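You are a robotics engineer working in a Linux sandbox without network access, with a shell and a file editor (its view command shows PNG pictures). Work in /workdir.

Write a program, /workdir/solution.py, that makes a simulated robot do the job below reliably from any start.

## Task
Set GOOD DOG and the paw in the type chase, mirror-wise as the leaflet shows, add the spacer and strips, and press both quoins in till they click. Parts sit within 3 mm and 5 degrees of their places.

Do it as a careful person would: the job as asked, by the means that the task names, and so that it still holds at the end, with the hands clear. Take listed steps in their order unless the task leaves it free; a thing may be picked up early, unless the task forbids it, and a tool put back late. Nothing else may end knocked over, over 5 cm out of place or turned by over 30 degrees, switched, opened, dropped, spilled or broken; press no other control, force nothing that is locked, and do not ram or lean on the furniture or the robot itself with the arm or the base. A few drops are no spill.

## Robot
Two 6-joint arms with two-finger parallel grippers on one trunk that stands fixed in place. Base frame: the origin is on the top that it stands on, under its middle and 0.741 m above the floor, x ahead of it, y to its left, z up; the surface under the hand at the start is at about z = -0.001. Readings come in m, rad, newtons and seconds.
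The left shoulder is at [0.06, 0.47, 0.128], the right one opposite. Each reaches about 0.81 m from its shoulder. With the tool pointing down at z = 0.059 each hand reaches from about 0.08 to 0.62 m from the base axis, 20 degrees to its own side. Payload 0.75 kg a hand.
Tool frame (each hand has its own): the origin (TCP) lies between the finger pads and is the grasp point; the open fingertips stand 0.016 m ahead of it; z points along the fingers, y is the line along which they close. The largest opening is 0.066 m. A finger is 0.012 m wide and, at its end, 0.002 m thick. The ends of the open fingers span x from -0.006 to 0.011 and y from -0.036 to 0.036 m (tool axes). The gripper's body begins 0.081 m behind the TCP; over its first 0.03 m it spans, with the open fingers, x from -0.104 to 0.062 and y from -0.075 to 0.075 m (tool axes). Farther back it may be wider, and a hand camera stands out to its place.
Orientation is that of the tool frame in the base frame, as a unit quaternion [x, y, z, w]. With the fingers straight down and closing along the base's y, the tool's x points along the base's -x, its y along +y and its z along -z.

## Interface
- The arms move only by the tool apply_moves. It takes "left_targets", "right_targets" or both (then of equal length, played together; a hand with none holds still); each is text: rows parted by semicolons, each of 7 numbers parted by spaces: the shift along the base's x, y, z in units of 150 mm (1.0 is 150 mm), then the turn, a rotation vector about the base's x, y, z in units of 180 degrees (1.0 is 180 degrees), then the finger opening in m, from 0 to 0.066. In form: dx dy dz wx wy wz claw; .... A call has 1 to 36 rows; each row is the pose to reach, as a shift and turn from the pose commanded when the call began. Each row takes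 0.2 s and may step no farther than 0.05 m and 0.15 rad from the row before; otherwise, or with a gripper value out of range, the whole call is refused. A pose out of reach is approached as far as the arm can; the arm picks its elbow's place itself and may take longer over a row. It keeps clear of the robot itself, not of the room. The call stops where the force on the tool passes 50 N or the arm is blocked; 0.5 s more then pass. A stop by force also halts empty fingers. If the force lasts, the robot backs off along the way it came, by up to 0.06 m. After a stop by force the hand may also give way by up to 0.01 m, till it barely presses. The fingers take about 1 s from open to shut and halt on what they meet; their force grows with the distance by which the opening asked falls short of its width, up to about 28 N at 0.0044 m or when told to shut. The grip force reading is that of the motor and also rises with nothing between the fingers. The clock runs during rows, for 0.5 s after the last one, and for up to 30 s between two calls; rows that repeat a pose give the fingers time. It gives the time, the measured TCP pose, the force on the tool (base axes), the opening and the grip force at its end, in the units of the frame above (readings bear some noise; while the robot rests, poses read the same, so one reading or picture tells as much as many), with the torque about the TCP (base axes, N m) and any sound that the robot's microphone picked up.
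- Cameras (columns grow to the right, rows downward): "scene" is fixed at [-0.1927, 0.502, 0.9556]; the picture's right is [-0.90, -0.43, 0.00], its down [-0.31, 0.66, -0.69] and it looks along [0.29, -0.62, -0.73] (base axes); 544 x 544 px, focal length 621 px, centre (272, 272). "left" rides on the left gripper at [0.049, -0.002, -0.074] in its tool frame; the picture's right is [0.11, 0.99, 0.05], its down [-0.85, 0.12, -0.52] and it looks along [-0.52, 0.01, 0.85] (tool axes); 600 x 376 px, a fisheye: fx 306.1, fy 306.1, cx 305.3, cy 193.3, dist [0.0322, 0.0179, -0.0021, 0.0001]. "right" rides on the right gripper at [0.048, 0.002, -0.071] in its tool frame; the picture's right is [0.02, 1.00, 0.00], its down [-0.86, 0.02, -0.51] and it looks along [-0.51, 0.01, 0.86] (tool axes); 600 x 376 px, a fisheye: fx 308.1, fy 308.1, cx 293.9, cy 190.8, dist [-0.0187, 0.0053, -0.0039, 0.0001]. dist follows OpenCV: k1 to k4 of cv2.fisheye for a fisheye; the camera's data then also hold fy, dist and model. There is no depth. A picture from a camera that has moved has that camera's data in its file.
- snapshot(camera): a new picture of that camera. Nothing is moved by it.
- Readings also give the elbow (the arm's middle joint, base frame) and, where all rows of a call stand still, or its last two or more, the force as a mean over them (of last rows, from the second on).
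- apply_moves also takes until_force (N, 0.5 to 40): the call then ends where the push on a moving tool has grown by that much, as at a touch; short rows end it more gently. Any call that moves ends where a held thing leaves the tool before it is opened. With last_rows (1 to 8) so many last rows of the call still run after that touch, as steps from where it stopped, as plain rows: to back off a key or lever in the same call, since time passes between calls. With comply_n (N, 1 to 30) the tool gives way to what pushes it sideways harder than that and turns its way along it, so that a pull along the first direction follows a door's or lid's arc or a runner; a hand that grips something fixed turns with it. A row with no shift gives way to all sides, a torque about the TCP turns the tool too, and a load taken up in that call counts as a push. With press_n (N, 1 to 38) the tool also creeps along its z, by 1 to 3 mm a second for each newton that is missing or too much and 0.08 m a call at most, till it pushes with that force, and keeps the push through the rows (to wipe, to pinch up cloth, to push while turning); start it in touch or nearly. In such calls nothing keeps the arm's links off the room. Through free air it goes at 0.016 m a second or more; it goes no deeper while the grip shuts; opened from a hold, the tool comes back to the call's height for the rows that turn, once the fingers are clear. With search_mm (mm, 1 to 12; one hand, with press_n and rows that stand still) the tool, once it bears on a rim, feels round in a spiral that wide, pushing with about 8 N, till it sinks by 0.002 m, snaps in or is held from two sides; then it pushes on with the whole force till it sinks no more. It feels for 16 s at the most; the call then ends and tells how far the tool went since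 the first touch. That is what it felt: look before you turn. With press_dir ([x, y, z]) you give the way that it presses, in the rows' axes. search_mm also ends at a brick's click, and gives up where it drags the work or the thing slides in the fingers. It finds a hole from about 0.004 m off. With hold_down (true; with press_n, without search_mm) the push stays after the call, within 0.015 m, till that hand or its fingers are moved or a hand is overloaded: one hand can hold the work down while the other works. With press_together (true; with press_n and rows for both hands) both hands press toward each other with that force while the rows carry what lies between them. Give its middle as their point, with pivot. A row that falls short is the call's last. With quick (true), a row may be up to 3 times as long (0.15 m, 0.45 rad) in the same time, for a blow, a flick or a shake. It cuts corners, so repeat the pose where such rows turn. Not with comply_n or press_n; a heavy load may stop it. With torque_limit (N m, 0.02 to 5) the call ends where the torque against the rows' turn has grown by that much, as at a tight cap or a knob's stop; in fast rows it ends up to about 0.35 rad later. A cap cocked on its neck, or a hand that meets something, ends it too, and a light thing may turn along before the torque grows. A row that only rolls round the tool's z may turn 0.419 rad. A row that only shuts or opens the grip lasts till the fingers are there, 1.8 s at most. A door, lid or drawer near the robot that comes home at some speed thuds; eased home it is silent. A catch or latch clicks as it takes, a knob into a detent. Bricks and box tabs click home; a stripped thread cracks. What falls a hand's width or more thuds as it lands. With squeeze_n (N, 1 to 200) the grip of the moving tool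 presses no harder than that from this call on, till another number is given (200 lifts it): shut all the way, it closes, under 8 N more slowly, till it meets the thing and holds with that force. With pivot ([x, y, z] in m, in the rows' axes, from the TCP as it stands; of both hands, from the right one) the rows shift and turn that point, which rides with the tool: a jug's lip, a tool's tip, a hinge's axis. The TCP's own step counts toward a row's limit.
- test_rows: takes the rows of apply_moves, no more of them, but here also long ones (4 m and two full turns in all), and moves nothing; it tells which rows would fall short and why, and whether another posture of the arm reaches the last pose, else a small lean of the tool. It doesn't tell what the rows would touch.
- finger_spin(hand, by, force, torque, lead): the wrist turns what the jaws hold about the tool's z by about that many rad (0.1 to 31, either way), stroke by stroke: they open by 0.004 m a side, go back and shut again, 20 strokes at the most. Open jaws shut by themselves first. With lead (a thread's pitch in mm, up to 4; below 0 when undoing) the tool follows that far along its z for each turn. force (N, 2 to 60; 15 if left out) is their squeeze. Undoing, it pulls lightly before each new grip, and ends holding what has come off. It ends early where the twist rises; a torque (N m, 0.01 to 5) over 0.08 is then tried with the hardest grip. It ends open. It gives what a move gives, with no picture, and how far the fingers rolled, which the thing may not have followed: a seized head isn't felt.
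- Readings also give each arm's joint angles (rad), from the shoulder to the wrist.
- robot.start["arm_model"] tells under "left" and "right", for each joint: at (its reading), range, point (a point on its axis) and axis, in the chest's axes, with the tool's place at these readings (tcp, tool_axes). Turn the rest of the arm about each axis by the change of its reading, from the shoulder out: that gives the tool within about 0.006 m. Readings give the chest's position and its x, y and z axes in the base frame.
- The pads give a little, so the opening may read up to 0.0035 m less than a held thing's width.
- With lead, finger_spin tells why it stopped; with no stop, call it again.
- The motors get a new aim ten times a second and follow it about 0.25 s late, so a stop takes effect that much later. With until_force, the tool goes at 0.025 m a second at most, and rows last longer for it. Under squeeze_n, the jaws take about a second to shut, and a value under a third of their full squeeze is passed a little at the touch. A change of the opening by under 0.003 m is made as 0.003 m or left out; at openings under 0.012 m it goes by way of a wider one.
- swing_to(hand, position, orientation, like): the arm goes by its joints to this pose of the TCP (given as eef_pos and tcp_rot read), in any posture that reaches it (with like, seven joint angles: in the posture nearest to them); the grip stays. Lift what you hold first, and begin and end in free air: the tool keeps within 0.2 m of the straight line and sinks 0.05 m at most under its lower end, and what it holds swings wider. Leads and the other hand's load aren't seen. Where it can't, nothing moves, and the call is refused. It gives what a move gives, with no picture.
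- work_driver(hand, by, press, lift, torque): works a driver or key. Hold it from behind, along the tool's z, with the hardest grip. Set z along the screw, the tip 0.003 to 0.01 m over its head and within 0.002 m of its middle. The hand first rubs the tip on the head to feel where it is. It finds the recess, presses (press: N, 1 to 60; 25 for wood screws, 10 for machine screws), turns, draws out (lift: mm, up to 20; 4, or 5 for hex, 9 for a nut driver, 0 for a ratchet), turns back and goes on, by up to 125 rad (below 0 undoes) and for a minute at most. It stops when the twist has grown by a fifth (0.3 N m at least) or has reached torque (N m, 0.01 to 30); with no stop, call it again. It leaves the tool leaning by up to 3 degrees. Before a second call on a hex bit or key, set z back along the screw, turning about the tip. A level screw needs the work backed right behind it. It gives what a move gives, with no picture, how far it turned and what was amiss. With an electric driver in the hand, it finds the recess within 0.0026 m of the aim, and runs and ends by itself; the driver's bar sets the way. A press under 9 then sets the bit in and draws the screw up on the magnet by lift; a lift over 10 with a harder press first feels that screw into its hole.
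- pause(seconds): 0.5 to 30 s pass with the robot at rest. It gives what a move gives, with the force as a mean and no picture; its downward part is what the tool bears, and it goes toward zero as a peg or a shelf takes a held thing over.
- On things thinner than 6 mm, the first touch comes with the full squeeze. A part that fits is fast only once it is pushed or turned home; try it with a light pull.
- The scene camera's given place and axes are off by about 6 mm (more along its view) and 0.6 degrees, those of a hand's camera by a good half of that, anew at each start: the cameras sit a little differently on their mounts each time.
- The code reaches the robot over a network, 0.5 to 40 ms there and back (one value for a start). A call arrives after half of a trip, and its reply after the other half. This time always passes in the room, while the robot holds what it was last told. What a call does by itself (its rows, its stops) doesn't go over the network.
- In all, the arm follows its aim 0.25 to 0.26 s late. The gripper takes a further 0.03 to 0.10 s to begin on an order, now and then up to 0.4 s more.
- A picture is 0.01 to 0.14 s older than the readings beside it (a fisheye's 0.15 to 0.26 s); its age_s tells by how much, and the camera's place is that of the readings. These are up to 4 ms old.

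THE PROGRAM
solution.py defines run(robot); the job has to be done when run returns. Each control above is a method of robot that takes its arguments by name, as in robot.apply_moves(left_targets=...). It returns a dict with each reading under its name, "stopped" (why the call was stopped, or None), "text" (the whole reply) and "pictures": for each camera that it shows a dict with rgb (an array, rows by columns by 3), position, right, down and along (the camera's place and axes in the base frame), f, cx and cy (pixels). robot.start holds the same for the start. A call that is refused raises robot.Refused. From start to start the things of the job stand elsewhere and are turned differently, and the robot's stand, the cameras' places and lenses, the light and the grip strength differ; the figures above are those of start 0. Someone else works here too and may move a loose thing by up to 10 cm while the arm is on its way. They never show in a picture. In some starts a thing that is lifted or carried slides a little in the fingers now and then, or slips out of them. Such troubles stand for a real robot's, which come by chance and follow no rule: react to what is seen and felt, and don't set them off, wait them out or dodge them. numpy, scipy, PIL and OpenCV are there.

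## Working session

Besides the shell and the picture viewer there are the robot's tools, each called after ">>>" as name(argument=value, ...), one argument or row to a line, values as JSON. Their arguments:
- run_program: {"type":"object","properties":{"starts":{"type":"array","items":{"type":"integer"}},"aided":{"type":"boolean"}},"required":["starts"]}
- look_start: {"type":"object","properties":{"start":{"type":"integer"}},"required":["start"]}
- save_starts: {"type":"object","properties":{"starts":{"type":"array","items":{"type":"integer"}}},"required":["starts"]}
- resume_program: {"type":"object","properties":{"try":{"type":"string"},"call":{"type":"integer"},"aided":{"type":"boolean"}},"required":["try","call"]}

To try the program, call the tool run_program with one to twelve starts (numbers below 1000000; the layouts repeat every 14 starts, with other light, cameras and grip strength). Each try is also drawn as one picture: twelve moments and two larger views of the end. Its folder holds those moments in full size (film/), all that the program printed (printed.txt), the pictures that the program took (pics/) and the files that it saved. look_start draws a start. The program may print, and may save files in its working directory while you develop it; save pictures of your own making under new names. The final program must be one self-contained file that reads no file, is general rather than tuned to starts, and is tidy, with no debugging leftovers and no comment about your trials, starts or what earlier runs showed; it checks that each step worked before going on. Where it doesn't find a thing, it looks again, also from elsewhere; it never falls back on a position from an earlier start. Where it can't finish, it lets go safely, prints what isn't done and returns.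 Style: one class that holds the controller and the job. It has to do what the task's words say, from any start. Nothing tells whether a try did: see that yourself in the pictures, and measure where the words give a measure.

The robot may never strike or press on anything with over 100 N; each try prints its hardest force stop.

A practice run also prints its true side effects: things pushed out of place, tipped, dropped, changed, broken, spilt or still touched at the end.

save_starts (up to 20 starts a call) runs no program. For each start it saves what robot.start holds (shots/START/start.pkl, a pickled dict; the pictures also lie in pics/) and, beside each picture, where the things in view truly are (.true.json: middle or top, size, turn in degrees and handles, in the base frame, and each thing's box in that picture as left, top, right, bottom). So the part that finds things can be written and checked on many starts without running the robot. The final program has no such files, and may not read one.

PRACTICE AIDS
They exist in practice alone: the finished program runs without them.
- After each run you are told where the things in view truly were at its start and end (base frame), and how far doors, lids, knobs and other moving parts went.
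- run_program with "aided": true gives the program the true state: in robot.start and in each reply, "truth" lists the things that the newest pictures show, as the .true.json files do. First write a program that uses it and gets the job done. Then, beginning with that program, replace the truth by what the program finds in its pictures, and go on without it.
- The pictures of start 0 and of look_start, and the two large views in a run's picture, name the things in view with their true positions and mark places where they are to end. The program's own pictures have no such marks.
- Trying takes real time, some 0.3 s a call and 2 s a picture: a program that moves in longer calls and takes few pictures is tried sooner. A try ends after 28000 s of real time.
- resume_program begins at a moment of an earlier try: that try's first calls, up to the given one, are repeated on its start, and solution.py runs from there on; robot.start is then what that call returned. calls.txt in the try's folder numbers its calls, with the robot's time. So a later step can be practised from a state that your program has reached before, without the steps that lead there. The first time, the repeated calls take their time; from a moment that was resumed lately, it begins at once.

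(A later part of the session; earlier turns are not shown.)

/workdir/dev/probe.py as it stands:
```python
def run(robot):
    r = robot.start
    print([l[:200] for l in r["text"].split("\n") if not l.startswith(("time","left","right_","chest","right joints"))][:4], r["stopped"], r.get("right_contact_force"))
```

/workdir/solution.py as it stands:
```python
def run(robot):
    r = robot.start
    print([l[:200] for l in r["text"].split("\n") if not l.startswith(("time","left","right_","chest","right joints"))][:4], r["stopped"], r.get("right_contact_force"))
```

```bash
cd /workdir/dev && grep -n "    def " solution_040.py | sed -n 1,200p | awk -F'def ' '{printf "%s%s  ", $1, $2}' | sed 's/(self[^)]*)://g; s/:    /:/g' | fold -w 200
```

```text
80:__init__  120:frame(shift=(0, 0, 0), turn=(0, 0, 0)):  130:difference(a, b):  136:apply(pose, points):  140:yaw_of(pose):  145:reading  150:forward  159:inverse  172:load  180:joint_errors  184:han
d_at  190:joints_for  196:clearance  224:joints  228:hand  232:width  236:scale  240:table  245:line  259:path  262:send  284:command_for  290:move  316:miss  319:settle  332:lowest  339:travel  364:g
rip  368:raised  371:backed  375:upright  379:park_left_arm  392:camera_reading  396:look  403:eye  407:project  416:sample(image, pixels, border=cv2.BORDER_REPLICATE):  421:in_sight  425:finger_corne
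rs(width, side, rise):  431:clear_of_fingers  444:viewpoint(self, spot, distance, yaw, lean=(0, 0, 0), beyond=0):  453:plan_view  463:pieces(start, end, face, other_face, length=5.0):  468:make_chase 
 485:edge_candidates  504:hidden  515:fit(self, view, shape, guess, spread, blurs=(3, 2, 1.3, 0.9), solids=(), axes=np.eye(3)):  565:calibrate_mount  581:        gaps(shift):  591:spot_chase  616:note
_sighting  625:calibrate_arm  630:    misfit(values):  641:discover_chase  659:find_chase  685:sign(kind, x, y):  687:    oval(u, v, a, b):  702:make_part  733:normalised(patches):  739:size  742:corn
ers  745:likenesses  752:read_signs  772:spot_bars  804:apart(a, b):  807:slid  812:colours  818:tinted(kind, colours):  824:coloured_like  834:measure(self, view, kind, guesses, spread, solids=(), re
ach=4):  847:detect  862:overlap  867:on_table  874:room  887:forme(self, chase=np.eye(4), but=None):  893:things  897:survey  919:observe  930:forget  933:look_at  945:dismiss  949:doubt  953:search 
 969:spot_outlines  999:lift_of  1002:may_lie  1010:sign_shown  1023:spot_bodies  1043:trace  1069:finger_points  1077:girth  1081:holds_for_chase  1097:holds_for_table  1122:slant(hand):  1125:tightn
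ess  1130:landing  1145:plan_hold  1172:choose  1174:    candidates():  1187:confirm  1205:approach  1227:pick  1244:holding  1247:carried  1251:watch_grasp  1270:let_go  1278:put_aside  1304:chase_in
  1310:lay  1333:offset  1339:adopt  1348:recognise  1353:recover  1360:bring  1379:push  1401:inspect  1417:within  1424:tighten  1435:press  1455:lock  1472:advance  1482:prepare  1491:set_forme  14
99:withdraw  1505:work  
```

```bash
cd /workdir/dev && sed -n 243,378p solution_040.py && sed -n 1225,1277p solution_040.py && sed -n 1304,1523p solution_040.py
```

```text
    # ------------------------------------------------------------------ moving

    def line(self, start, goal, step):
        """Hand poses from start (left out) to goal, at most `step` apart and slowing down at the end."""
        turn = goal[:3, :3] @ start[:3, :3].T
        swing = np.arctan2(turn[1, 0] - turn[0, 1], turn[0, 0] + turn[1, 1])
        change = self.joints_for(goal) - self.joints_for(start)
        swing += 2 * np.pi * round((change[0] - change[5] - swing) / (2 * np.pi))
        lean = (Rotation.from_rotvec(-swing * Z) * Rotation.from_matrix(turn)).as_rotvec()
        shift = goal[:3, 3] - start[:3, 3]
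        count = int(max(np.linalg.norm(shift) / step, np.hypot(swing, np.linalg.norm(lean)) / 0.11)) + 1
        share = np.r_[1:count, count - 0.45, count - 0.12, count][:, None] / count
        poses = self.frame(turn=share * swing * Z) @ self.frame(turn=share * lean) @ start
        poses[:, :3, 3] = start[:3, 3] + share * shift
        return poses

    def path(self, goals, step):
        return np.vstack([self.line(a, b, step) for a, b in zip((self.hand, *goals), goals)])

    def send(self, commands):
        """Plays tool commands; tells whether they ran to their end."""
        for begin in range(0, len(commands), 24):
            poses = np.array([self.command, *commands[begin:begin + 24]])
            shifts = (poses[1:] - self.command)[:, :3, 3] / 150
            turns = Rotation.from_matrix(poses[1:, :3, :3] @ self.command[:3, :3].T).as_rotvec() / np.pi
            rows = [" ".join(f"{value:.7f}" for value in (*shift, *turn, self.opening / 1000))
                    for shift, turn in zip(shifts, turns)]
            self.reply = self.robot.apply_moves(right_targets=";".join(rows))
            self.command = poses[-1]
            self.clicked |= any(sound in str(self.reply.get("heard")) for sound in ("snap", "click"))
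            if self.reply["stopped"]:
                self.command, self.heading = self.reading(), np.zeros(6)
                return False
            if short := re.search(r"row (\d+):.*?short by ([\d.]+) m and ([\d.]+) rad", self.reply["text"]):
                asked, before = poses[int(short[1])], poses[int(short[1]) - 1]
                back = self.difference(asked, before).reshape(2, 3)
                lack = 1000 * float(short[2]) + 200 * float(short[3])
                self.command = asked @ self.frame(*back * lack / (np.linalg.norm(back, axis=1) @ (1, 200) + 0.1))
                return False
        return True

    def command_for(self, joints, drag=1.0):
        """The tool command that brings the joints to these readings, against their sag and friction."""
        load = self.load(joints)
        lead = (PLAY[0] + PLAY[1] * abs(load) + self.trail) * self.heading
        return self.forward(joints - SAG * load - self.droop + drag * lead)

    def move(self, *goals, step=20.0, free=True):
        """Moves the hand straight through the goals; tells whether nothing stopped it.

        Where the move ends in free air, it learns how far the joints rest off their aims.
        """
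        aims = self.joints_for(self.path(goals, step))
        before, commands = self.joints, [self.command]
        moved = np.zeros(6, bool)
        for aim in aims:
            moving = abs(aim - before) > 0.001
            self.heading = np.where(moving, np.sign(aim - before), self.heading)
            before, moved = np.where(moving, aim, before), moved | moving
            command = self.command_for(aim, np.where(moved, 1, 0.5))
            stride = self.difference(commands[-1], command)
            pieces = int(max(np.linalg.norm(stride[:3]) / (1.5 * step), np.linalg.norm(stride[3:]) / 0.125)) + 1
            share = np.arange(1, pieces + 1)[:, None] / pieces
            commands += list(commands[-1] @ self.frame(share * stride[:3], share * stride[3:]))
        done = self.send(commands[1:] + commands[-1:])
        if not done:
            self.barred.append(goals[-1])
        elif free:
            miss = np.clip(self.joints - aims[-1], -0.008, 0.008) * moved
            self.droop = np.clip(self.droop + 0.25 * miss, -0.03, 0.03)
            self.trail = np.clip(self.trail - 0.15 * miss * self.heading, -0.004, 0.004)
        return done

    def miss(self, goal):
        return np.linalg.norm((self.hand - goal)[:3, 3] * (1, 1, 0.7))

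    def settle(self, goal, near=0.9, far=3.5):
        """Moves to a goal close by and corrects the hand's place till it is near; tells whether it isn't far off.

        If it is, something may be in the way, so what was learnt about the joints meanwhile doesn't count.
        """
        learnt = self.droop, self.trail
        for step in (6, 2, 2, 2):
            if not self.move(goal, step=step) or not near < self.miss(goal) < 7:
                break
        if self.miss(goal) > far:
            self.droop, self.trail = learnt
        return self.miss(goal) <= far

    def lowest(self, hand):
        """The height of the lowest point of the hand and of what it holds."""
        points = [HULL, self.finger_points(self.width + 3 if self.held else OPEN)]
        if self.held:
            points.append(self.corners(self.held.kind, np.linalg.inv(self.held.grasp)))
        return self.apply(hand, np.vstack(points))[:, 2].min()

    def travel(self, goal, step=20.0):
        """Goes to a goal in free air, over all that lies on the table; by the table's middle if need be.

        If it ends far off, the arm's last command is not known rightly, and is reckoned anew from where it rests.
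        """
        tops = [self.corners(part.kind, part.pose)[:, 2].max() for part in self.loose]
        height = max([self.table + 30, *tops]) + HEADROOM
        ends = [self.hand, goal]
        lifts = [max(0, height - self.lowest(pose)) for pose in ends]
        lifted = list(map(self.raised, ends, lifts))
        middle = self.shoulder * (1, 1, 0) + (190, 270, min(pose[2, 3] for pose in lifted))
        hubs = [self.frame(middle, Z * (0.96 - self.joints_for(pose)[0])) @ self.frame(-pose[:3, 3]) @ pose
                for pose in ends]
        first = lifted[:1] if lifts[0] > 3 else []
        last = [lifted[1], goal] if lifts[1] > 3 else [goal]
        routes = [first + between + last for between in ([], hubs[:1], hubs[1:], hubs)]
        enough = min(5, self.clearance(np.array(ends)).min() - 2)
        route = max(routes, key=lambda goals: min(enough, self.clearance(self.path(goals, step)).min()))
        self.halts = 0 if self.move(*route, step=step) else self.halts + 1
        if self.halts > 3:
            raise RuntimeError("the arm is stopped again and again")
        if not self.halts and self.miss(goal) > 3.5:
            self.command = self.command_for(self.joints)
            self.move(goal, step=6)

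    def grip(self, opening):
        self.opening = float(np.clip(opening, 0, OPEN))
        self.send([self.command] * 3)

    def raised(self, pose, by):
        return self.frame(by * Z) @ pose

    def backed(self, hand, by=40):
        """The hand drawn back along its fingers."""
        return hand @ self.frame(-by * Z)

    def upright(self, place, yaw):
        """The hand pointing down at a place, its camera looking along yaw."""
        return self.frame(place, Z * yaw) @ DOWN

        raise RuntimeError(f"the {slot.kind} could not be made out from close by")

    def pick(self, slot):
        """Takes up a part for the slot; gives the hold, or None if the fingers did not get it."""
        part, hold = self.approach(slot)
        hand = hold.pose @ hold.grasp
        self.opening = hold.opening
        if self.settle(self.backed(hand, 15), 1.8) and self.settle(hand, 1.3):
            self.grip(0)
            if -5 < self.width - self.girth(slot.kind, hold.grasp) < (3 if hold.rest is None else 7):
                grasp = np.linalg.inv(hold.pose) @ self.hand
                self.held = Record(kind=slot.kind, grasp=grasp @ self.frame(np.linalg.inv(grasp)[1, 3] * Y))
                self.forget(part)
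                self.move(self.raised(hand, 20), step=8)
                return hold
        self.barred.append(hand)
        self.let_go(hold.opening)
        return None

    def holding(self):
        return bool(self.held) and self.width > 0.5 * self.girth(self.held.kind, self.held.grasp)

    def carried(self):
        """The held part's pose."""
        return self.hand @ np.linalg.inv(self.held.grasp)

    def watch_grasp(self, view):
        """Measures how the part lies in the fingers, as it may have slid or swung between their pads.

        A quoin shows so few edges that those behind it are blurred, lest they be taken for its own.
        """
        kind, hand, solids = self.held.kind, self.hand, self.forme(self.chase)
        if "quoin" in kind:
            own = cv2.GaussianBlur(np.float32(self.tinted(kind, view.image / self.white)), (0, 0), 2.5)[..., None]
            blurred = cv2.GaussianBlur(view.image, (0, 0), 4)
            view = Record(**{**vars(view), "image": blurred + np.minimum(4 * own, 1) * (view.image - blurred)})
        guesses = [hand @ self.frame(4 * slide, swing * Y) @ np.linalg.inv(self.held.grasp)
                   for slide, swing in product((0 * X, X, -X, Z, -Z), (0, -0.17, 0.17))]
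        fits = [self.fit(view, self.shapes[kind], guess, (2.5, 0.7, 0.02, 0.08), blurs, solids, hand[:3, [2, 0, 1]])
                for guess, blurs in product(guesses, ((6, 4, 3, 2, 1.3, 0.9), (3, 2, 1.3, 0.9), (1.3, 0.9)))]
        before = self.corners(kind, self.carried())
        found = max(fits, key=lambda each: each.merit - 0.02 * abs(self.corners(kind, each.pose) - before).mean())
        if found.support > 0.5 and self.coloured_like(view, kind, found.pose):
            self.held.grasp = np.linalg.inv(found.pose) @ hand

    def let_go(self, opening):
        """Opens the fingers so far and draws them back."""
        self.grip(opening)
        self.held = None
        if self.move(self.backed(self.hand, 20), step=8):
            self.opening = OPEN
            self.move(self.backed(self.hand, 20), step=8)

    def chase_in(self, view):
        """The chase's pose as this view shows it."""
        solids = self.forme(self.chase)[1:] + ([(self.shapes[self.held.kind], self.carried())] if self.held else [])
        found = self.fit(view, self.chase_shape, self.chase, (1.5, 1.0, 0.003, 0.01), solids=solids)
        return found.pose if found.support > 0.4 else self.chase

    def lay(self, slot):
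        """Carries the held part to the chase and lowers it by its slot; tells whether its foot is seen to be there."""
        chase = self.chase
        for _ in range(8):
            goal = chase @ self.landing(slot, self.held.grasp)[0]
            hand = goal @ self.held.grasp
            off = (self.corners(slot.kind, self.carried()) - self.corners(slot.kind, goal))[::2]
            if (abs(off) < (5, 5, 7)).all():
                return True
            if not self.holding() or self.clearance(hand) < GRAZE:
                break
            self.clicked = False
            if np.linalg.norm(off[:, :2].mean(0)) > 12 or off[:, 2].mean() < 22:
                self.travel(self.raised(hand, 35))
            elif all(self.settle(self.raised(hand, by), near, far) and self.holding()
                     for by, near, far in ((27, 0.9, 3.5), (14, 2, 2.4))):
                self.move(hand, step=5, free=False)
            if self.holding():
                view = self.look()
                self.watch_grasp(view)
                chase = self.chase_in(view)
        return False

    def offset(self, slot, pose):
        """A pose in the chase against a slot: the shift along the chase's axes, the tilt and the turn."""
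        turns = self.difference(slot.pose, pose @ self.likenesses(slot.kind))[:, 3:]
        turn = min(turns, key=np.linalg.norm)
        return (pose - slot.pose)[:3, 3], np.linalg.norm(turn[:2]), turn[2]

    def adopt(self, slot, pose):
        """Takes a part at this pose in the chase for the slot's, if it stands where it can be pushed home."""
        (x, y, z), tilt, turn = self.offset(slot, pose)
        far = 3 if "quoin" in slot.kind else 25
        if -3 < x < far and -far < y < 3 and abs(z) < 7 and tilt < 0.1 and abs(turn) < 0.25:
            slot.seen = self.frame((x, y, 0)) @ slot.pose @ self.frame(turn=Z * turn)
            return True
        return False

    def recognise(self, slot, view, chase, guess, spread):
        """Measures a slot's part in a view; tells whether it stands there."""
        found = self.measure(view, slot.kind, guess, spread, self.forme(chase, slot))
        return bool(found) and self.adopt(slot, np.linalg.inv(chase) @ found.pose)

    def recover(self, slot, spot):
        """Finds out where a slot's part has come to lie."""
        slot.seen, slot.done = None, False
        part = self.trace(slot.kind, spot)
        if part and self.adopt(slot, np.linalg.inv(self.chase) @ part.pose):
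            self.forget(part)

    def bring(self, slot):
        """Takes a part one step on: to its slot, or, if it lies badly for that, to a free spot."""
        hold = self.pick(slot)
        if hold is None:
            return
        laid = hold.rest is None and self.lay(slot)
        pose = self.carried()
        if laid or not self.holding():
            self.let_go(self.width + 5)
            view = self.look()
            if not laid or not self.recognise(slot, view, self.chase_in(view), pose, (3, 2, 0.02, 0.05)):
                self.recover(slot, pose[:3, 3])
            return
        pose = self.put_aside(np.eye(4) if hold.rest is None else hold.rest)
        if abs(pose[2, 0]) > 0.99 and self.lift_of(slot.kind, pose) < 5:
            self.loose.append(Record(kind=slot.kind, pose=pose, merit=1.0, distance=0))
        else:
            self.recover(slot, pose[:3, 3])

    def push(self, slot, way):
        """Pushes a part along one of the chase's axes till it lies tight, with one finger of the leaning hand."""
        across = np.cross(way, Z)
        reach, breadth = abs(np.array([way, across]) @ slot.seen[:3, :3]) @ self.size(slot.kind) / 2
        leaning = (self.frame(turn=0.36 * across) @ self.upright((0, 0, 0), np.arctan2(way[0], -way[1]))
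                   @ self.frame(-OPEN / 2 * Y))
        options = np.array(list(product((4, 3, 2), (7, 9, 11, 13, 15), breadth * np.array([0, -0.3, 0.3]))))
        tips = slot.seen[:3, 3] * (1, 1, 0) - reach * way + options @ (-way, Z, across)
        room = self.room(self.apply(leaning, self.finger_points(OPEN)) + tips[:, None] - Z, self.forme(but=slot))
        best = np.argmax(np.minimum(room, 2) + abs(options) @ (1.2, -0.4, -0.1))
        if room[best] < -3:
            return
        start = self.chase @ self.frame(tips[best]) @ leaning
        gap, rise = (slot.pose - slot.seen)[:3, 3] @ way, 30 - tips[best, 2]
        self.opening = OPEN
        self.travel(self.raised(start, rise))
        if self.settle(self.raised(start, rise - 6), 1.5) and self.settle(start, 1.5):
            self.move(self.frame((gap + 6) * self.chase[:3, :3] @ way) @ start, step=3, free=False)
            start = self.frame(gap * self.chase[:3, :3] @ way) @ start
            slot.seen = self.frame(gap * way) @ slot.seen
        self.move(start, self.raised(start, rise), step=10)

    def inspect(self):
        """Measures all that is set; looks from other sides, and then round about, for what it doesn't see.

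        Where its neighbours hide the edges of a part that was pushed home, its colour tells that it is still there.
        """
        unseen = [slot for slot in self.slots if slot.seen is not None]
        for yaw in (np.pi / 2, 0, np.pi):
            if unseen:
                view = self.look_at(self.chase[:3, 3], 185, yaw)
                chase = self.chase_in(view)
                unseen = [slot for slot in unseen if not self.recognise(
                    slot, view, chase, chase @ np.array([slot.seen, slot.pose]), (2, 0.3, 0.005, 0.05))]
        for slot in unseen:
            if not (slot.done and self.coloured_like(view, slot.kind, chase @ slot.seen)):
                self.recover(slot, self.apply(self.chase, slot.seen[:3, 3]))

    def within(self, slot, gap, angle):
        """Whether a slot's part is seen so near its place."""
        if slot.seen is None:
            return False
        shift, _, turn = self.offset(slot, slot.seen)
        return max(shift[0], -shift[1]) < gap and abs(turn) < np.radians(angle)

    def tighten(self, slot):
        """Pushes a part into the corner that the others leave, first along its length; tells whether it lies tight."""
        width, depth = abs(slot.pose[:2, :3]) @ self.size(slot.kind)
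        for _ in range(3):
            if slot.seen is None or self.within(slot, 0.9, 1.7):
                break
            for way in (-X, Y) if width > depth + 1 else (Y, -X):
                self.push(slot, way)
            self.inspect()
        return self.within(slot, 2, 4)

    def press(self, slot):
        """Presses a quoin straight down with both fingertips, harder and harder, till it clicks."""
        length, _, height = self.size(slot.kind)
        tops = np.array([self.upright((*slot.seen[:2, 3], height + 1), self.yaw_of(slot.pose) + turn)
                         for turn in (-np.pi / 2, np.pi / 2)])
        top = tops[abs(self.joints_for(self.chase @ tops)[:, 5]).argmin()]
        self.opening = 0.55 * length
        self.travel(self.chase @ self.raised(top, 25))
        top = self.chase_in(self.look()) @ top
        self.settle(self.raised(top, 5))
        self.move(top, step=2, free=False)
        levers = np.array([(self.hand_at(self.joints + 1e-4 * each) - self.hand)[2, 3] / 1e-4 for each in np.eye(6)])
        touching = self.inverse(self.command)
        for force in range(6, 64, 3):
            done = self.send([self.forward(touching - levers * force / STIFFNESS)] * 4)
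            if self.clicked or not done or self.reply["right_contact_force"][2] > 42:
                break
        self.send([self.forward(touching)] * 2)
        self.move(self.raised(top, 25), step=8)

    def lock(self, slot):
        """Pushes back what has shifted and presses a quoin home; tells whether it has clicked and sits in its place."""
        self.inspect()
        for other in self.slots:
            if "quoin" not in other.kind and not self.within(other, 1.6, 3):
                self.tighten(other)
        if slot.seen is None or not all(other.done for other in self.slots if "quoin" not in other.kind):
            return False
        for _ in range(3):
            self.press(slot)
            self.inspect()
            if self.clicked or slot.seen is None:
                break
        return self.clicked and self.within(slot, 2.5, 4.5)

    # ------------------------------------------------------------------ the job

    def advance(self, slot):
        """Takes the next step for a slot. A part that won't go home is taken out and set anew."""
        if slot.seen is None:
            self.bring(slot)
            return
        slot.done = self.lock(slot) if "quoin" in slot.kind else self.tighten(slot)
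        if not slot.done and slot.seen is not None:
            self.loose.append(Record(kind=slot.kind, pose=self.chase @ slot.seen, merit=1.0, distance=0))
            slot.seen = None

    def prepare(self):
        self.park_left_arm()
        self.survey(self.find_chase())
        for kind, x, y, turn in FORME:
            place = np.array([x - HALF_X, y + HALF_Y, SIZES[kind][2] / 2]) * self.scale
            pose = self.frame(place, Z * np.radians(turn))
            self.slots.append(Record(kind=kind, pose=pose, seen=None, done=False, steps=0))
        self.search([slot.kind for slot in self.slots], np.array((200, -300, self.table)))

    def set_forme(self):
        while undone := [slot for slot in self.slots if not slot.done]:
            slot = undone[0]
            slot.steps += 1
            if slot.steps > 16:
                raise RuntimeError(f"the {slot.kind} would not go into its place")
            self.advance(slot)

    def withdraw(self):
        """Puts down what is still held and takes the hand clear of the work."""
        if self.holding():
            self.put_aside(np.eye(4))
        self.travel(self.home)

    def work(self):
        """Does the whole job and tells what, if anything, isn't done."""
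        for steps in ((self.prepare, self.set_forme), (self.withdraw,)):
            try:
                for step in steps:
                    step()
            except (RuntimeError, ValueError, self.robot.Refused) as trouble:
                print(f"Stopped: {trouble}.")
        undone = [slot.kind for slot in self.slots if not (slot.done and self.within(slot, 3, 5))]
        if not self.slots:
            print("Not done: no part is set.")
        elif undone:
            print(f"Not done, as not seen in place: {', '.join(undone)}.")
        else:
            print("The forme is set and both quoins have clicked.")


def run(robot):
    Typesetter(robot).work()
```

>>> resume_program(
  try="040_start406011",
  call=355,
)

```text
start 406011: the program ran to its end; ended at 703 s after 0 calls; force stops 0; side effects: the hand isn't clear of type side stick; picture: runs/049_start406011/film.png
truly, at the start (base frame, m): letter d block middle [0.068, -0.242, 0.005], turned -67.0 degrees; letter o block middle [0.405, -0.112, 0.005], turned -27.0 degrees; letter o block middle [0.216, -0.299, 0.005], turned 61.0 degrees; letter g block middle [0.185, 0.055, 0.005], turned -89.0 degrees; paw type block middle [0.128, -0.269, 0.005], turned 93.0 degrees; letter g block middle [0.283, 0.083, 0.005], turned 177.0 degrees; letter o block middle [0.146, -0.124, 0.005], turned -116.0 degrees; letter d block middle [0.182, -0.361, 0.005], turned 1.0 degrees; blue line spacer middle [0.356, 0.07, 0.002], turned -97.0 degrees; short wooden strip middle [0.356, -0.272, 0.002], turned -112.0 degrees; long wooden strip middle [0.467, 0.049, 0.002], turned -115.0 degrees; short quoin middle [0.413, -0.26, 0.004], turned -90.0 degrees; long quoin middle [0.381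, -0.37, 0.004], turned -69.0 degrees; carousel pole middle [0.268, 0.552, 0.053], turned -93.0 degrees; carousel deck middle [0.347, 0.399, 0.084], turned -93.0 degrees; carousel pole middle [0.27, 0.588, 0.053], turned -93.0 degrees
truly, at the end (base frame, m): letter d block middle [0.314, -0.164, 0.011], turned -93.0 degrees; letter o block middle [0.356, -0.113, 0.011], turned -93.0 degrees; letter o block middle [0.315, -0.139, 0.011], turned 87.0 degrees; letter g block middle [0.316, -0.114, 0.011], turned -93.0 degrees; paw type block middle [0.317, -0.088, 0.011], turned -93.0 degrees; letter g block middle [0.353, -0.165, 0.011], turned -93.0 degrees; letter o block middle [0.354, -0.139, 0.011], turned -93.0 degrees; letter d block middle [0.357, -0.088, 0.011], turned -93.0 degrees; blue line spacer middle [0.335, -0.126, 0.008], turned -93.0 degrees; short wooden strip middle [0.332, -0.187, 0.008], turned 177.0 degrees; long wooden strip middle [0.467, 0.049, 0.002], turned -115.0 degrees; short quoin middle [0.413, -0.26, 0.004], turned -90.0 degrees; long quoin middle [0.381, -0.37, 0.004], turned -69.0 degrees; leaflet middle [0.558, -0.276, 0.12], turned -98.0 degrees; carousel pole middle [0.268, 0.552, 0.053], turned -93.0 degrees; carousel deck middle [0.347, 0.399, 0.084], turned -93.0 degrees
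[] None [0.5, 0.3, -4.7]
```

>>> resume_program(
  try="040_start336006",
  call=360,
)

```text
start 336006: the program ran to its end; ended at 712 s after 0 calls; force stops 0; side effects: type side stick is still touched; picture: runs/050_start336006/film.png
truly, at the start (base frame, m): letter d block middle [0.16, -0.34, 0.011], turned -63.0 degrees; letter o block middle [0.186, -0.091, 0.011], turned 6.0 degrees; letter o block middle [0.273, -0.261, 0.011], turned 104.0 degrees; letter g block middle [0.074, -0.046, 0.011], turned -102.0 degrees; paw type block middle [0.114, -0.167, 0.011], turned 96.0 degrees; letter g block middle [0.164, 0.018, 0.011], turned -174.0 degrees; letter o block middle [0.232, 0.001, 0.011], turned -63.0 degrees; letter d block middle [0.284, -0.394, 0.011], turned 3.0 degrees; blue line spacer middle [0.338, 0.021, 0.008], turned -98.0 degrees; short wooden strip middle [0.224, -0.271, 0.008], turned -86.0 degrees; long wooden strip middle [0.427, 0.018, 0.008], turned -93.0 degrees; short quoin middle [0.387, -0.247, 0.01], turned -80.0 degrees; long quoin middle [0.378, -0.421, 0.01], turned -78.0 degrees; carousel ceiling middle [0.402, 0.58, 0.014], turned -89.0 degrees; carousel deck middle [0.304, 0.394, 0.09], turned -89.0 degrees; leaflet middle [0.578, 0.396, 0.123], turned -89.0 degrees
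truly, at the end (base frame, m): letter d block middle [0.344, -0.09, 0.017], turned -89.0 degrees; letter o block middle [0.345, -0.143, 0.017], turned -89.0 degrees; letter o block middle [0.345, -0.115, 0.017], turned 91.0 degrees; letter g block middle [0.304, -0.119, 0.017], turned -89.0 degrees; paw type block middle [0.304, -0.093, 0.017], turned -89.0 degrees; letter g block middle [0.345, -0.169, 0.017], turned -89.0 degrees; letter o block middle [0.305, -0.145, 0.017], turned -89.0 degrees; letter d block middle [0.305, -0.171, 0.017], turned -89.0 degrees; blue line spacer middle [0.325, -0.13, 0.014], turned -89.0 degrees; short wooden strip middle [0.325, -0.189, 0.014], turned 1.0 degrees; long wooden strip middle [0.427, 0.018, 0.008], turned -93.0 degrees; short quoin middle [0.387, -0.247, 0.01], turned -80.0 degrees; long quoin middle [0.378, -0.421, 0.01], turned -78.0 degrees; carousel ceiling middle [0.402, 0.58, 0.014], turned -89.0 degrees; carousel deck middle [0.304, 0.394, 0.09], turned -89.0 degrees; leaflet middle [0.578, 0.396, 0.123], turned -89.0 degrees
[] None [-4.6, -5.1, -0.2]
```

```bash
cd /workdir && cmp dev/probe.py solution.py && echo "probe in place"; ls runs | tail -3
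```

```text
probe in place
048_start406011
049_start406011
050_start336006
```

>>> resume_program(
  try="040_start406011",
  call=390,
)

```text
start 406011: the program ran to its end; ended at 772 s after 0 calls; force stops 1, the hardest at 50 N; side effects: the hand isn't clear of type foot stick; picture: runs/051_start406011/film.png
truly, at the start (base frame, m): letter d block middle [0.068, -0.242, 0.005], turned -67.0 degrees; letter o block middle [0.405, -0.112, 0.005], turned -27.0 degrees; letter o block middle [0.216, -0.299, 0.005], turned 61.0 degrees; letter g block middle [0.185, 0.055, 0.005], turned -89.0 degrees; paw type block middle [0.128, -0.269, 0.005], turned 93.0 degrees; letter g block middle [0.283, 0.083, 0.005], turned 177.0 degrees; letter o block middle [0.146, -0.124, 0.005], turned -116.0 degrees; letter d block middle [0.182, -0.361, 0.005], turned 1.0 degrees; blue line spacer middle [0.356, 0.07, 0.002], turned -97.0 degrees; short wooden strip middle [0.356, -0.272, 0.002], turned -112.0 degrees; long wooden strip middle [0.467, 0.049, 0.002], turned -115.0 degrees; short quoin middle [0.413, -0.26, 0.004], turned -90.0 degrees; long quoin middle [0.381, -0.37, 0.004], turned -69.0 degrees; carousel pole middle [0.268, 0.552, 0.053], turned -93.0 degrees; carousel deck middle [0.347, 0.399, 0.084], turned -93.0 degrees; carousel pole middle [0.27, 0.588, 0.053], turned -93.0 degrees
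truly, at the end (base frame, m): letter d block middle [0.314, -0.164, 0.011], turned -93.0 degrees; letter o block middle [0.356, -0.113, 0.011], turned -93.0 degrees; letter o block middle [0.315, -0.139, 0.011], turned 87.0 degrees; letter g block middle [0.316, -0.114, 0.011], turned -93.0 degrees; paw type block middle [0.317, -0.088, 0.011], turned -93.0 degrees; letter g block middle [0.353, -0.165, 0.011], turned -93.0 degrees; letter o block middle [0.354, -0.139, 0.011], turned -93.0 degrees; letter d block middle [0.357, -0.088, 0.011], turned -93.0 degrees; blue line spacer middle [0.335, -0.126, 0.008], turned -93.0 degrees; short wooden strip middle [0.332, -0.184, 0.008], turned 177.0 degrees; long wooden strip middle [0.295, -0.132, 0.008], turned -93.0 degrees; short quoin middle [0.413, -0.26, 0.004], turned -90.0 degrees; long quoin middle [0.381, -0.37, 0.004], turned -69.0 degrees; carousel pole middle [0.268, 0.552, 0.053], turned -93.0 degrees; leaflet middle [0.558, -0.276, 0.12], turned -98.0 degrees; carousel deck middle [0.347, 0.399, 0.084], turned -93.0 degrees
['stops so far: 1, the hardest at 50 N'] None [1.1, 0.0, -4.6]
```

>>> resume_program(
  try="040_start336006",
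  call=391,
)

```text
start 336006: the program ran to its end; ended at 774 s after 0 calls; force stops 1, the hardest at 50 N; side effects: the hand isn't clear of type foot stick; picture: runs/052_start336006/film.png
truly, at the start (base frame, m): letter d block middle [0.16, -0.34, 0.011], turned -63.0 degrees; letter o block middle [0.186, -0.091, 0.011], turned 6.0 degrees; letter o block middle [0.273, -0.261, 0.011], turned 104.0 degrees; letter g block middle [0.074, -0.046, 0.011], turned -102.0 degrees; paw type block middle [0.114, -0.167, 0.011], turned 96.0 degrees; letter g block middle [0.164, 0.018, 0.011], turned -174.0 degrees; letter o block middle [0.232, 0.001, 0.011], turned -63.0 degrees; letter d block middle [0.284, -0.394, 0.011], turned 3.0 degrees; blue line spacer middle [0.338, 0.021, 0.008], turned -98.0 degrees; short wooden strip middle [0.224, -0.271, 0.008], turned -86.0 degrees; long wooden strip middle [0.427, 0.018, 0.008], turned -93.0 degrees; short quoin middle [0.387, -0.247, 0.01], turned -80.0 degrees; long quoin middle [0.378, -0.421, 0.01], turned -78.0 degrees; carousel ceiling middle [0.402, 0.58, 0.014], turned -89.0 degrees; carousel deck middle [0.304, 0.394, 0.09], turned -89.0 degrees; leaflet middle [0.578, 0.396, 0.123], turned -89.0 degrees
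truly, at the end (base frame, m): letter d block middle [0.344, -0.09, 0.017], turned -89.0 degrees; letter o block middle [0.345, -0.143, 0.017], turned -89.0 degrees; letter o block middle [0.345, -0.115, 0.017], turned 91.0 degrees; letter g block middle [0.304, -0.119, 0.017], turned -89.0 degrees; paw type block middle [0.304, -0.093, 0.017], turned -89.0 degrees; letter g block middle [0.345, -0.169, 0.017], turned -89.0 degrees; letter o block middle [0.305, -0.145, 0.017], turned -89.0 degrees; letter d block middle [0.305, -0.171, 0.017], turned -89.0 degrees; blue line spacer middle [0.325, -0.13, 0.014], turned -89.0 degrees; short wooden strip middle [0.325, -0.189, 0.014], turned 1.0 degrees; long wooden strip middle [0.284, -0.138, 0.014], turned -89.0 degrees; short quoin middle [0.387, -0.247, 0.01], turned -80.0 degrees; long quoin middle [0.378, -0.421, 0.01], turned -78.0 degrees; carousel ceiling middle [0.402, 0.58, 0.014], turned -89.0 degrees; carousel deck middle [0.304, 0.394, 0.09], turned -89.0 degrees; leaflet middle [0.578, 0.396, 0.123], turned -89.0 degrees
['stops so far: 1, the hardest at 50 N'] None [0.1, 0.7, -5.8]
```

>>> resume_program(
  try="040_start406011",
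  call=389,
)

```text
start 406011: the program ran to its end; ended at 770 s after 0 calls; force stops 1, the hardest at 50 N; side effects: type foot stick is still touched; picture: runs/053_start406011/film.png
truly, at the start (base frame, m): letter d block middle [0.068, -0.242, 0.005], turned -67.0 degrees; letter o block middle [0.405, -0.112, 0.005], turned -27.0 degrees; letter o block middle [0.216, -0.299, 0.005], turned 61.0 degrees; letter g block middle [0.185, 0.055, 0.005], turned -89.0 degrees; paw type block middle [0.128, -0.269, 0.005], turned 93.0 degrees; letter g block middle [0.283, 0.083, 0.005], turned 177.0 degrees; letter o block middle [0.146, -0.124, 0.005], turned -116.0 degrees; letter d block middle [0.182, -0.361, 0.005], turned 1.0 degrees; blue line spacer middle [0.356, 0.07, 0.002], turned -97.0 degrees; short wooden strip middle [0.356, -0.272, 0.002], turned -112.0 degrees; long wooden strip middle [0.467, 0.049, 0.002], turned -115.0 degrees; short quoin middle [0.413, -0.26, 0.004], turned -90.0 degrees; long quoin middle [0.381, -0.37, 0.004], turned -69.0 degrees; carousel pole middle [0.268, 0.552, 0.053], turned -93.0 degrees; carousel deck middle [0.347, 0.399, 0.084], turned -93.0 degrees; carousel pole middle [0.27, 0.588, 0.053], turned -93.0 degrees
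truly, at the end (base frame, m): letter d block middle [0.314, -0.164, 0.011], turned -93.0 degrees; letter o block middle [0.356, -0.113, 0.011], turned -93.0 degrees; letter o block middle [0.315, -0.139, 0.011], turned 87.0 degrees; letter g block middle [0.316, -0.114, 0.011], turned -93.0 degrees; paw type block middle [0.317, -0.088, 0.011], turned -93.0 degrees; letter g block middle [0.353, -0.165, 0.011], turned -93.0 degrees; letter o block middle [0.354, -0.139, 0.011], turned -93.0 degrees; letter d block middle [0.357, -0.088, 0.011], turned -93.0 degrees; blue line spacer middle [0.335, -0.126, 0.008], turned -93.0 degrees; short wooden strip middle [0.332, -0.184, 0.008], turned 177.0 degrees; long wooden strip middle [0.295, -0.132, 0.008], turned -93.0 degrees; short quoin middle [0.413, -0.26, 0.004], turned -90.0 degrees; long quoin middle [0.381, -0.37, 0.004], turned -69.0 degrees; carousel pole middle [0.268, 0.552, 0.053], turned -93.0 degrees; leaflet middle [0.558, -0.276, 0.12], turned -98.0 degrees; carousel deck middle [0.347, 0.399, 0.084], turned -93.0 degrees
['stops so far: 1, the hardest at 50 N'] None [-2.6, -5.4, 1.4]
```

>>> resume_program(
  try="040_start336006",
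  call=390,
)

```text
start 336006: the program ran to its end; ended at 771 s after 0 calls; force stops 1, the hardest at 50 N; side effects: type foot stick is still touched; picture: runs/054_start336006/film.png
truly, at the start (base frame, m): letter d block middle [0.16, -0.34, 0.011], turned -63.0 degrees; letter o block middle [0.186, -0.091, 0.011], turned 6.0 degrees; letter o block middle [0.273, -0.261, 0.011], turned 104.0 degrees; letter g block middle [0.074, -0.046, 0.011], turned -102.0 degrees; paw type block middle [0.114, -0.167, 0.011], turned 96.0 degrees; letter g block middle [0.164, 0.018, 0.011], turned -174.0 degrees; letter o block middle [0.232, 0.001, 0.011], turned -63.0 degrees; letter d block middle [0.284, -0.394, 0.011], turned 3.0 degrees; blue line spacer middle [0.338, 0.021, 0.008], turned -98.0 degrees; short wooden strip middle [0.224, -0.271, 0.008], turned -86.0 degrees; long wooden strip middle [0.427, 0.018, 0.008], turned -93.0 degrees; short quoin middle [0.387, -0.247, 0.01], turned -80.0 degrees; long quoin middle [0.378, -0.421, 0.01], turned -78.0 degrees; carousel ceiling middle [0.402, 0.58, 0.014], turned -89.0 degrees; carousel deck middle [0.304, 0.394, 0.09], turned -89.0 degrees; leaflet middle [0.578, 0.396, 0.123], turned -89.0 degrees
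truly, at the end (base frame, m): letter d block middle [0.344, -0.09, 0.017], turned -89.0 degrees; letter o block middle [0.345, -0.143, 0.017], turned -89.0 degrees; letter o block middle [0.345, -0.115, 0.017], turned 91.0 degrees; letter g block middle [0.304, -0.119, 0.017], turned -89.0 degrees; paw type block middle [0.304, -0.093, 0.017], turned -89.0 degrees; letter g block middle [0.345, -0.169, 0.017], turned -89.0 degrees; letter o block middle [0.305, -0.145, 0.017], turned -89.0 degrees; letter d block middle [0.305, -0.171, 0.017], turned -89.0 degrees; blue line spacer middle [0.325, -0.13, 0.014], turned -89.0 degrees; short wooden strip middle [0.325, -0.189, 0.014], turned 1.0 degrees; long wooden strip middle [0.284, -0.138, 0.014], turned -89.0 degrees; short quoin middle [0.387, -0.247, 0.01], turned -80.0 degrees; long quoin middle [0.378, -0.421, 0.01], turned -78.0 degrees; carousel ceiling middle [0.402, 0.58, 0.014], turned -89.0 degrees; carousel deck middle [0.304, 0.394, 0.09], turned -89.0 degrees; leaflet middle [0.578, 0.396, 0.123], turned -89.0 degrees
['stops so far: 1, the hardest at 50 N'] None [-3.5, -4.7, -0.2]
```

>>> resume_program(
  try="040_start406011",
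  call=376,
)

```text
start 406011: the program ran to its end; ended at 742 s after 0 calls; force stops 1, the hardest at 50 N; side effects: type side stick is still touched; picture: runs/055_start406011/film.png
truly, at the start (base frame, m): letter d block middle [0.068, -0.242, 0.005], turned -67.0 degrees; letter o block middle [0.405, -0.112, 0.005], turned -27.0 degrees; letter o block middle [0.216, -0.299, 0.005], turned 61.0 degrees; letter g block middle [0.185, 0.055, 0.005], turned -89.0 degrees; paw type block middle [0.128, -0.269, 0.005], turned 93.0 degrees; letter g block middle [0.283, 0.083, 0.005], turned 177.0 degrees; letter o block middle [0.146, -0.124, 0.005], turned -116.0 degrees; letter d block middle [0.182, -0.361, 0.005], turned 1.0 degrees; blue line spacer middle [0.356, 0.07, 0.002], turned -97.0 degrees; short wooden strip middle [0.356, -0.272, 0.002], turned -112.0 degrees; long wooden strip middle [0.467, 0.049, 0.002], turned -115.0 degrees; short quoin middle [0.413, -0.26, 0.004], turned -90.0 degrees; long quoin middle [0.381, -0.37, 0.004], turned -69.0 degrees; carousel pole middle [0.268, 0.552, 0.053], turned -93.0 degrees; carousel deck middle [0.347, 0.399, 0.084], turned -93.0 degrees; carousel pole middle [0.27, 0.588, 0.053], turned -93.0 degrees
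truly, at the end (base frame, m): letter d block middle [0.314, -0.164, 0.011], turned -93.0 degrees; letter o block middle [0.356, -0.113, 0.011], turned -93.0 degrees; letter o block middle [0.315, -0.139, 0.011], turned 87.0 degrees; letter g block middle [0.316, -0.114, 0.011], turned -93.0 degrees; paw type block middle [0.317, -0.088, 0.011], turned -93.0 degrees; letter g block middle [0.353, -0.165, 0.011], turned -93.0 degrees; letter o block middle [0.354, -0.139, 0.011], turned -93.0 degrees; letter d block middle [0.357, -0.088, 0.011], turned -93.0 degrees; blue line spacer middle [0.335, -0.126, 0.008], turned -93.0 degrees; short wooden strip middle [0.332, -0.184, 0.008], turned 177.0 degrees; long wooden strip middle [0.289, -0.136, 0.008], turned -94.0 degrees; short quoin middle [0.413, -0.26, 0.004], turned -90.0 degrees; carousel pole middle [0.268, 0.552, 0.053], turned -93.0 degrees; leaflet middle [0.558, -0.276, 0.12], turned -98.0 degrees; carousel deck middle [0.347, 0.399, 0.084], turned -93.0 degrees; carousel pole middle [0.27, 0.588, 0.053], turned -93.0 degrees
['stops so far: 1, the hardest at 50 N', 'stopped in row 1 (right hand): the force on the tool passed its limit at 50 N (the readings are from after the stop); the commanded pose is now the measured one'] stopped in row 1 (right hand): the force on the tool passed its limit at 50 N (the readings are from after the stop); the commanded pose is now the measured one [-1.2, -0.8, 0.3]
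```

>>> resume_program(
  try="040_start336006",
  call=376,
)

```text
start 336006: the program ran to its end; ended at 742 s after 0 calls; force stops 1, the hardest at 50 N; side effects: type foot stick is still touched; picture: runs/056_start336006/film.png
truly, at the start (base frame, m): letter d block middle [0.16, -0.34, 0.011], turned -63.0 degrees; letter o block middle [0.186, -0.091, 0.011], turned 6.0 degrees; letter o block middle [0.273, -0.261, 0.011], turned 104.0 degrees; letter g block middle [0.074, -0.046, 0.011], turned -102.0 degrees; paw type block middle [0.114, -0.167, 0.011], turned 96.0 degrees; letter g block middle [0.164, 0.018, 0.011], turned -174.0 degrees; letter o block middle [0.232, 0.001, 0.011], turned -63.0 degrees; letter d block middle [0.284, -0.394, 0.011], turned 3.0 degrees; blue line spacer middle [0.338, 0.021, 0.008], turned -98.0 degrees; short wooden strip middle [0.224, -0.271, 0.008], turned -86.0 degrees; long wooden strip middle [0.427, 0.018, 0.008], turned -93.0 degrees; short quoin middle [0.387, -0.247, 0.01], turned -80.0 degrees; long quoin middle [0.378, -0.421, 0.01], turned -78.0 degrees; carousel ceiling middle [0.402, 0.58, 0.014], turned -89.0 degrees; carousel deck middle [0.304, 0.394, 0.09], turned -89.0 degrees; leaflet middle [0.578, 0.396, 0.123], turned -89.0 degrees
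truly, at the end (base frame, m): letter d block middle [0.344, -0.09, 0.017], turned -89.0 degrees; letter o block middle [0.345, -0.143, 0.017], turned -89.0 degrees; letter o block middle [0.345, -0.115, 0.017], turned 91.0 degrees; letter g block middle [0.304, -0.119, 0.017], turned -89.0 degrees; paw type block middle [0.304, -0.093, 0.017], turned -89.0 degrees; letter g block middle [0.345, -0.169, 0.017], turned -89.0 degrees; letter o block middle [0.305, -0.145, 0.017], turned -89.0 degrees; letter d block middle [0.305, -0.171, 0.017], turned -89.0 degrees; blue line spacer middle [0.325, -0.13, 0.014], turned -89.0 degrees; short wooden strip middle [0.325, -0.189, 0.014], turned 1.0 degrees; long wooden strip middle [0.277, -0.143, 0.014], turned -90.0 degrees; short quoin middle [0.387, -0.247, 0.01], turned -80.0 degrees; carousel ceiling middle [0.402, 0.58, 0.014], turned -89.0 degrees; carousel deck middle [0.304, 0.394, 0.09], turned -89.0 degrees; leaflet middle [0.578, 0.396, 0.123], turned -89.0 degrees; carousel pole middle [0.216, 0.542, 0.059], turned -89.0 degrees
['stops so far: 1, the hardest at 50 N', 'stopped in row 1 (right hand): the force on the tool passed its limit at 50 N (the readings are from after the stop); the commanded pose is now the measured one'] stopped in row 1 (right hand): the force on the tool passed its limit at 50 N (the readings are from after the stop); the commanded pose is now the measured one [-1.9, -0.2, 1.8]
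```

```bash
cd /workdir && cp dev/solution_040.py solution.py
cd dev && sed -n 1066,1171p solution_040.py && python3 - <<'E'
import glob,cv2,numpy as np
ims=[]
for s in ('336006','406011'):
    d='/workdir/runs/040_start'+s
    calls=[l.split() for l in open(d+'/calls.txt')]
    snaps=[int(c[0]) for c in calls if c[3]=='snapshot']
    F=sorted(glob.glob(d+'/pics/*right.png'))
    F=F[len(F)-len(snaps):]
    row=[]
    for c in (375,379):
        im=cv2.imread(F[snaps.index(c)]).astype(np.float32)[0:300,100:500]
        row.append(cv2.resize(np.clip(255*(im/np.percentile(im,99.5))**.65,0,255).astype(np.uint8),None,fx=1.6,fy=1.6,interpolation=cv2.INTER_CUBIC))
    ims.append(np.hstack(row))
cv2.imwrite('/workdir/v/a.png',np.vstack(ims))
E
```

```text
    # ------------------------------------------------------------------ planning a hold

    def finger_points(self, width):
        """Points all over the ends of both fingers, in the hand's frame."""
        points = []
        for side, rise in product((-1, 1), range(0, 31, 2)):
            near, far, outer = self.finger_corners(width, side, rise)
            points += [near + a * (far - near) + b * (outer - near) for a, b in product((0, 0.5, 1), (0, 1))]
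        return np.array(points)

    def girth(self, kind, grasp):
        """A part's width between the fingers; a grasp is the hand's pose in the part's frame."""
        return self.size(kind)[abs(grasp[:3, 1]).argmax()]

    def holds_for_chase(self, part):
        """The ways to take a part straight to the chase. A strip is held at its end, where the chase has room."""
        length, _, height = self.size(part.kind)
        if part.kind in TYPE:
            ways = product((0, 90, 180, 270), [0], [8.5])
        elif "quoin" in part.kind:
            ways = product((90, 270), [0], [7])
        elif "strip" in part.kind:
            ways = product((0, 180), [length / 2 - 6], [7])
        else:
            ways = product((0, 180), (0, 0.2 * length, 0.4 * length), [8])
        for (yaw, along, depth), tilt, turn in product(ways, TILTS, self.likenesses(part.kind)):
            place = along, 0, height / 2 - depth + 3 * abs(np.sin(tilt))
            grasp = self.frame(place, Z * np.radians(yaw)) @ self.frame(turn=Y * tilt) @ DOWN
            yield Record(pose=part.pose @ turn, grasp=grasp, rest=None, cost=2 * abs(tilt) + 4 * tilt ** 2 + along / 30)

    def holds_for_table(self, part):
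        """The ways to take a part to a free spot and to let it go there.

        It is let go as it lies, or tipped toward upright. A bar that lies on its side is first stood on its end.
        """
        size, face = self.size(part.kind), abs(part.pose[2, :3]).argmax()
        up = np.eye(3)[face] * np.sign(part.pose[2, face])
        axis = X if face == 2 else np.cross(Z, up)
        level = self.frame(turn=Rotation.from_matrix(np.transpose([np.cross(axis, up), axis, up])).as_rotvec())
        ways = [(yaw, roll, max(0, size[face] / 2 - 7) * Z, 0 * X, (8 if up[2] > 0 else 22) + 8 * abs(roll))
                for yaw, roll in product((0, 90, 180, 270), ROLLS)]
        if up[2] <= 0:
            ways += [(yaw, 0, 0 * Z, (82 if "quoin" in part.kind else 66) * Y, 6) for yaw in (0, 180)]
        if face == 1 and size[0] > 56:
            ways += [(yaw, 0, end * (size[0] / 2 - 12) * Y, end * 90 * X, 8)
                     for yaw, end in product((90, 270), (-1, 1))]
        for (yaw, roll, place, tip, cost), tilt in product(ways, TILTS):
            lean = self.frame(turn=X * roll) @ self.frame(turn=Y * tilt)
            grasp = level @ self.frame(place, Z * np.radians(yaw)) @ lean @ DOWN
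            rest = self.frame(turn=np.radians(tip)) @ np.linalg.inv(level)
            slant = self.slant(rest @ grasp)
            if self.girth(part.kind, grasp) < OPEN - 6:
                yield Record(pose=part.pose, grasp=grasp, rest=rest, cost=cost + slant ** 2 + 30 * max(0, slant - 0.9))

    @staticmethod
    def slant(hand):
        return np.arccos(np.clip(-hand[..., 2, 2], -1, 1))

    def tightness(self, *hands):
        """What it costs that the arm comes near the room or itself at these poses."""
        clear = np.min([self.clearance(each) for each in hands], axis=0)
        return 0.3 * np.maximum(0, 12 - clear) + np.maximum(0, -clear) + 40 * (clear < GRAZE + 4)

    def landing(self, slot, grasp):
        """The pose in the chase nearest to a slot at which a part and the fingers have room; and what room lacks."""
        if "quoin" in slot.kind:
            return slot.pose, 0.0
        fingers = self.apply(slot.pose @ grasp, self.finger_points(self.girth(slot.kind, grasp)))
        outline = self.apply(slot.pose, self.shapes[slot.kind].edges[:, 0] * self.scale)
        right, down = np.array([HALF_X, HALF_Y]) * self.scale - (outline[:, :2] * (1, -1)).max(0) - BEHIND
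        shifts = np.array(list(product(np.geomspace(MARGIN, min(right, 20), 14),
                                       -np.geomspace(MARGIN, min(down, 20), 14), [0])))
        rooms = [self.room(points + shifts[:, None], self.forme(but=slot))
                 for points in (outline[outline[:, 2] < 1], fingers[fingers[:, 2] < fingers[:, 2].min() + 20])]
        lack = (1, 0.3) @ np.maximum(0, MARGIN - np.array(rooms))
        best = np.argmin(lack + 0.02 * abs(shifts).sum(1))
        return self.frame(shifts[best]) @ slot.pose, lack[best]

    def plan_hold(self, part, slot):
        """Chooses a hold that suits both where a part lies and where it has to go."""
        holds = [*self.holds_for_chase(part), *self.holds_for_table(part)]
        hands = np.array([hold.pose @ hold.grasp for hold in holds])
        costs = self.tightness(hands, self.raised(hands, 40), self.backed(hands)) + self.slant(hands) ** 2
        costs += [hold.cost for hold in holds] + 0.3 * abs(self.joints_for(hands)[:, 5] - self.joints[5])
        others = [solid for solid in self.things(but=part) if self.apart(solid[1], part.pose) < 190]
        best, least = None, np.inf
        for index in np.argsort(costs):
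            hold, hand, cost = holds[index], hands[index], costs[index]
            if cost > least:
                break
            if hold.rest is None:
                pose, lack = self.landing(slot, hold.grasp)
                there = self.chase @ pose @ hold.grasp
                cost += 3 * lack + self.tightness(there) + 0.15 * abs(self.joints_for(there) - self.joints_for(hand))[5]
            for spare, extra in ((14, 0), (8, 0.5), (4, 2)):
                opening = min(self.girth(part.kind, hold.grasp) + spare, OPEN)
                fingers = self.apply(hand, self.finger_points(opening))
                room = min(self.room(fingers, others), fingers[:, 2].min() - self.table + 1)
                total = cost + extra + np.maximum(0, 3 - room) + 2 * np.maximum(0, -room)
                if total < least:
                    best, least, hold.opening = hold, total, opening
        return best

    # ------------------------------------------------------------------ fetching a part
```

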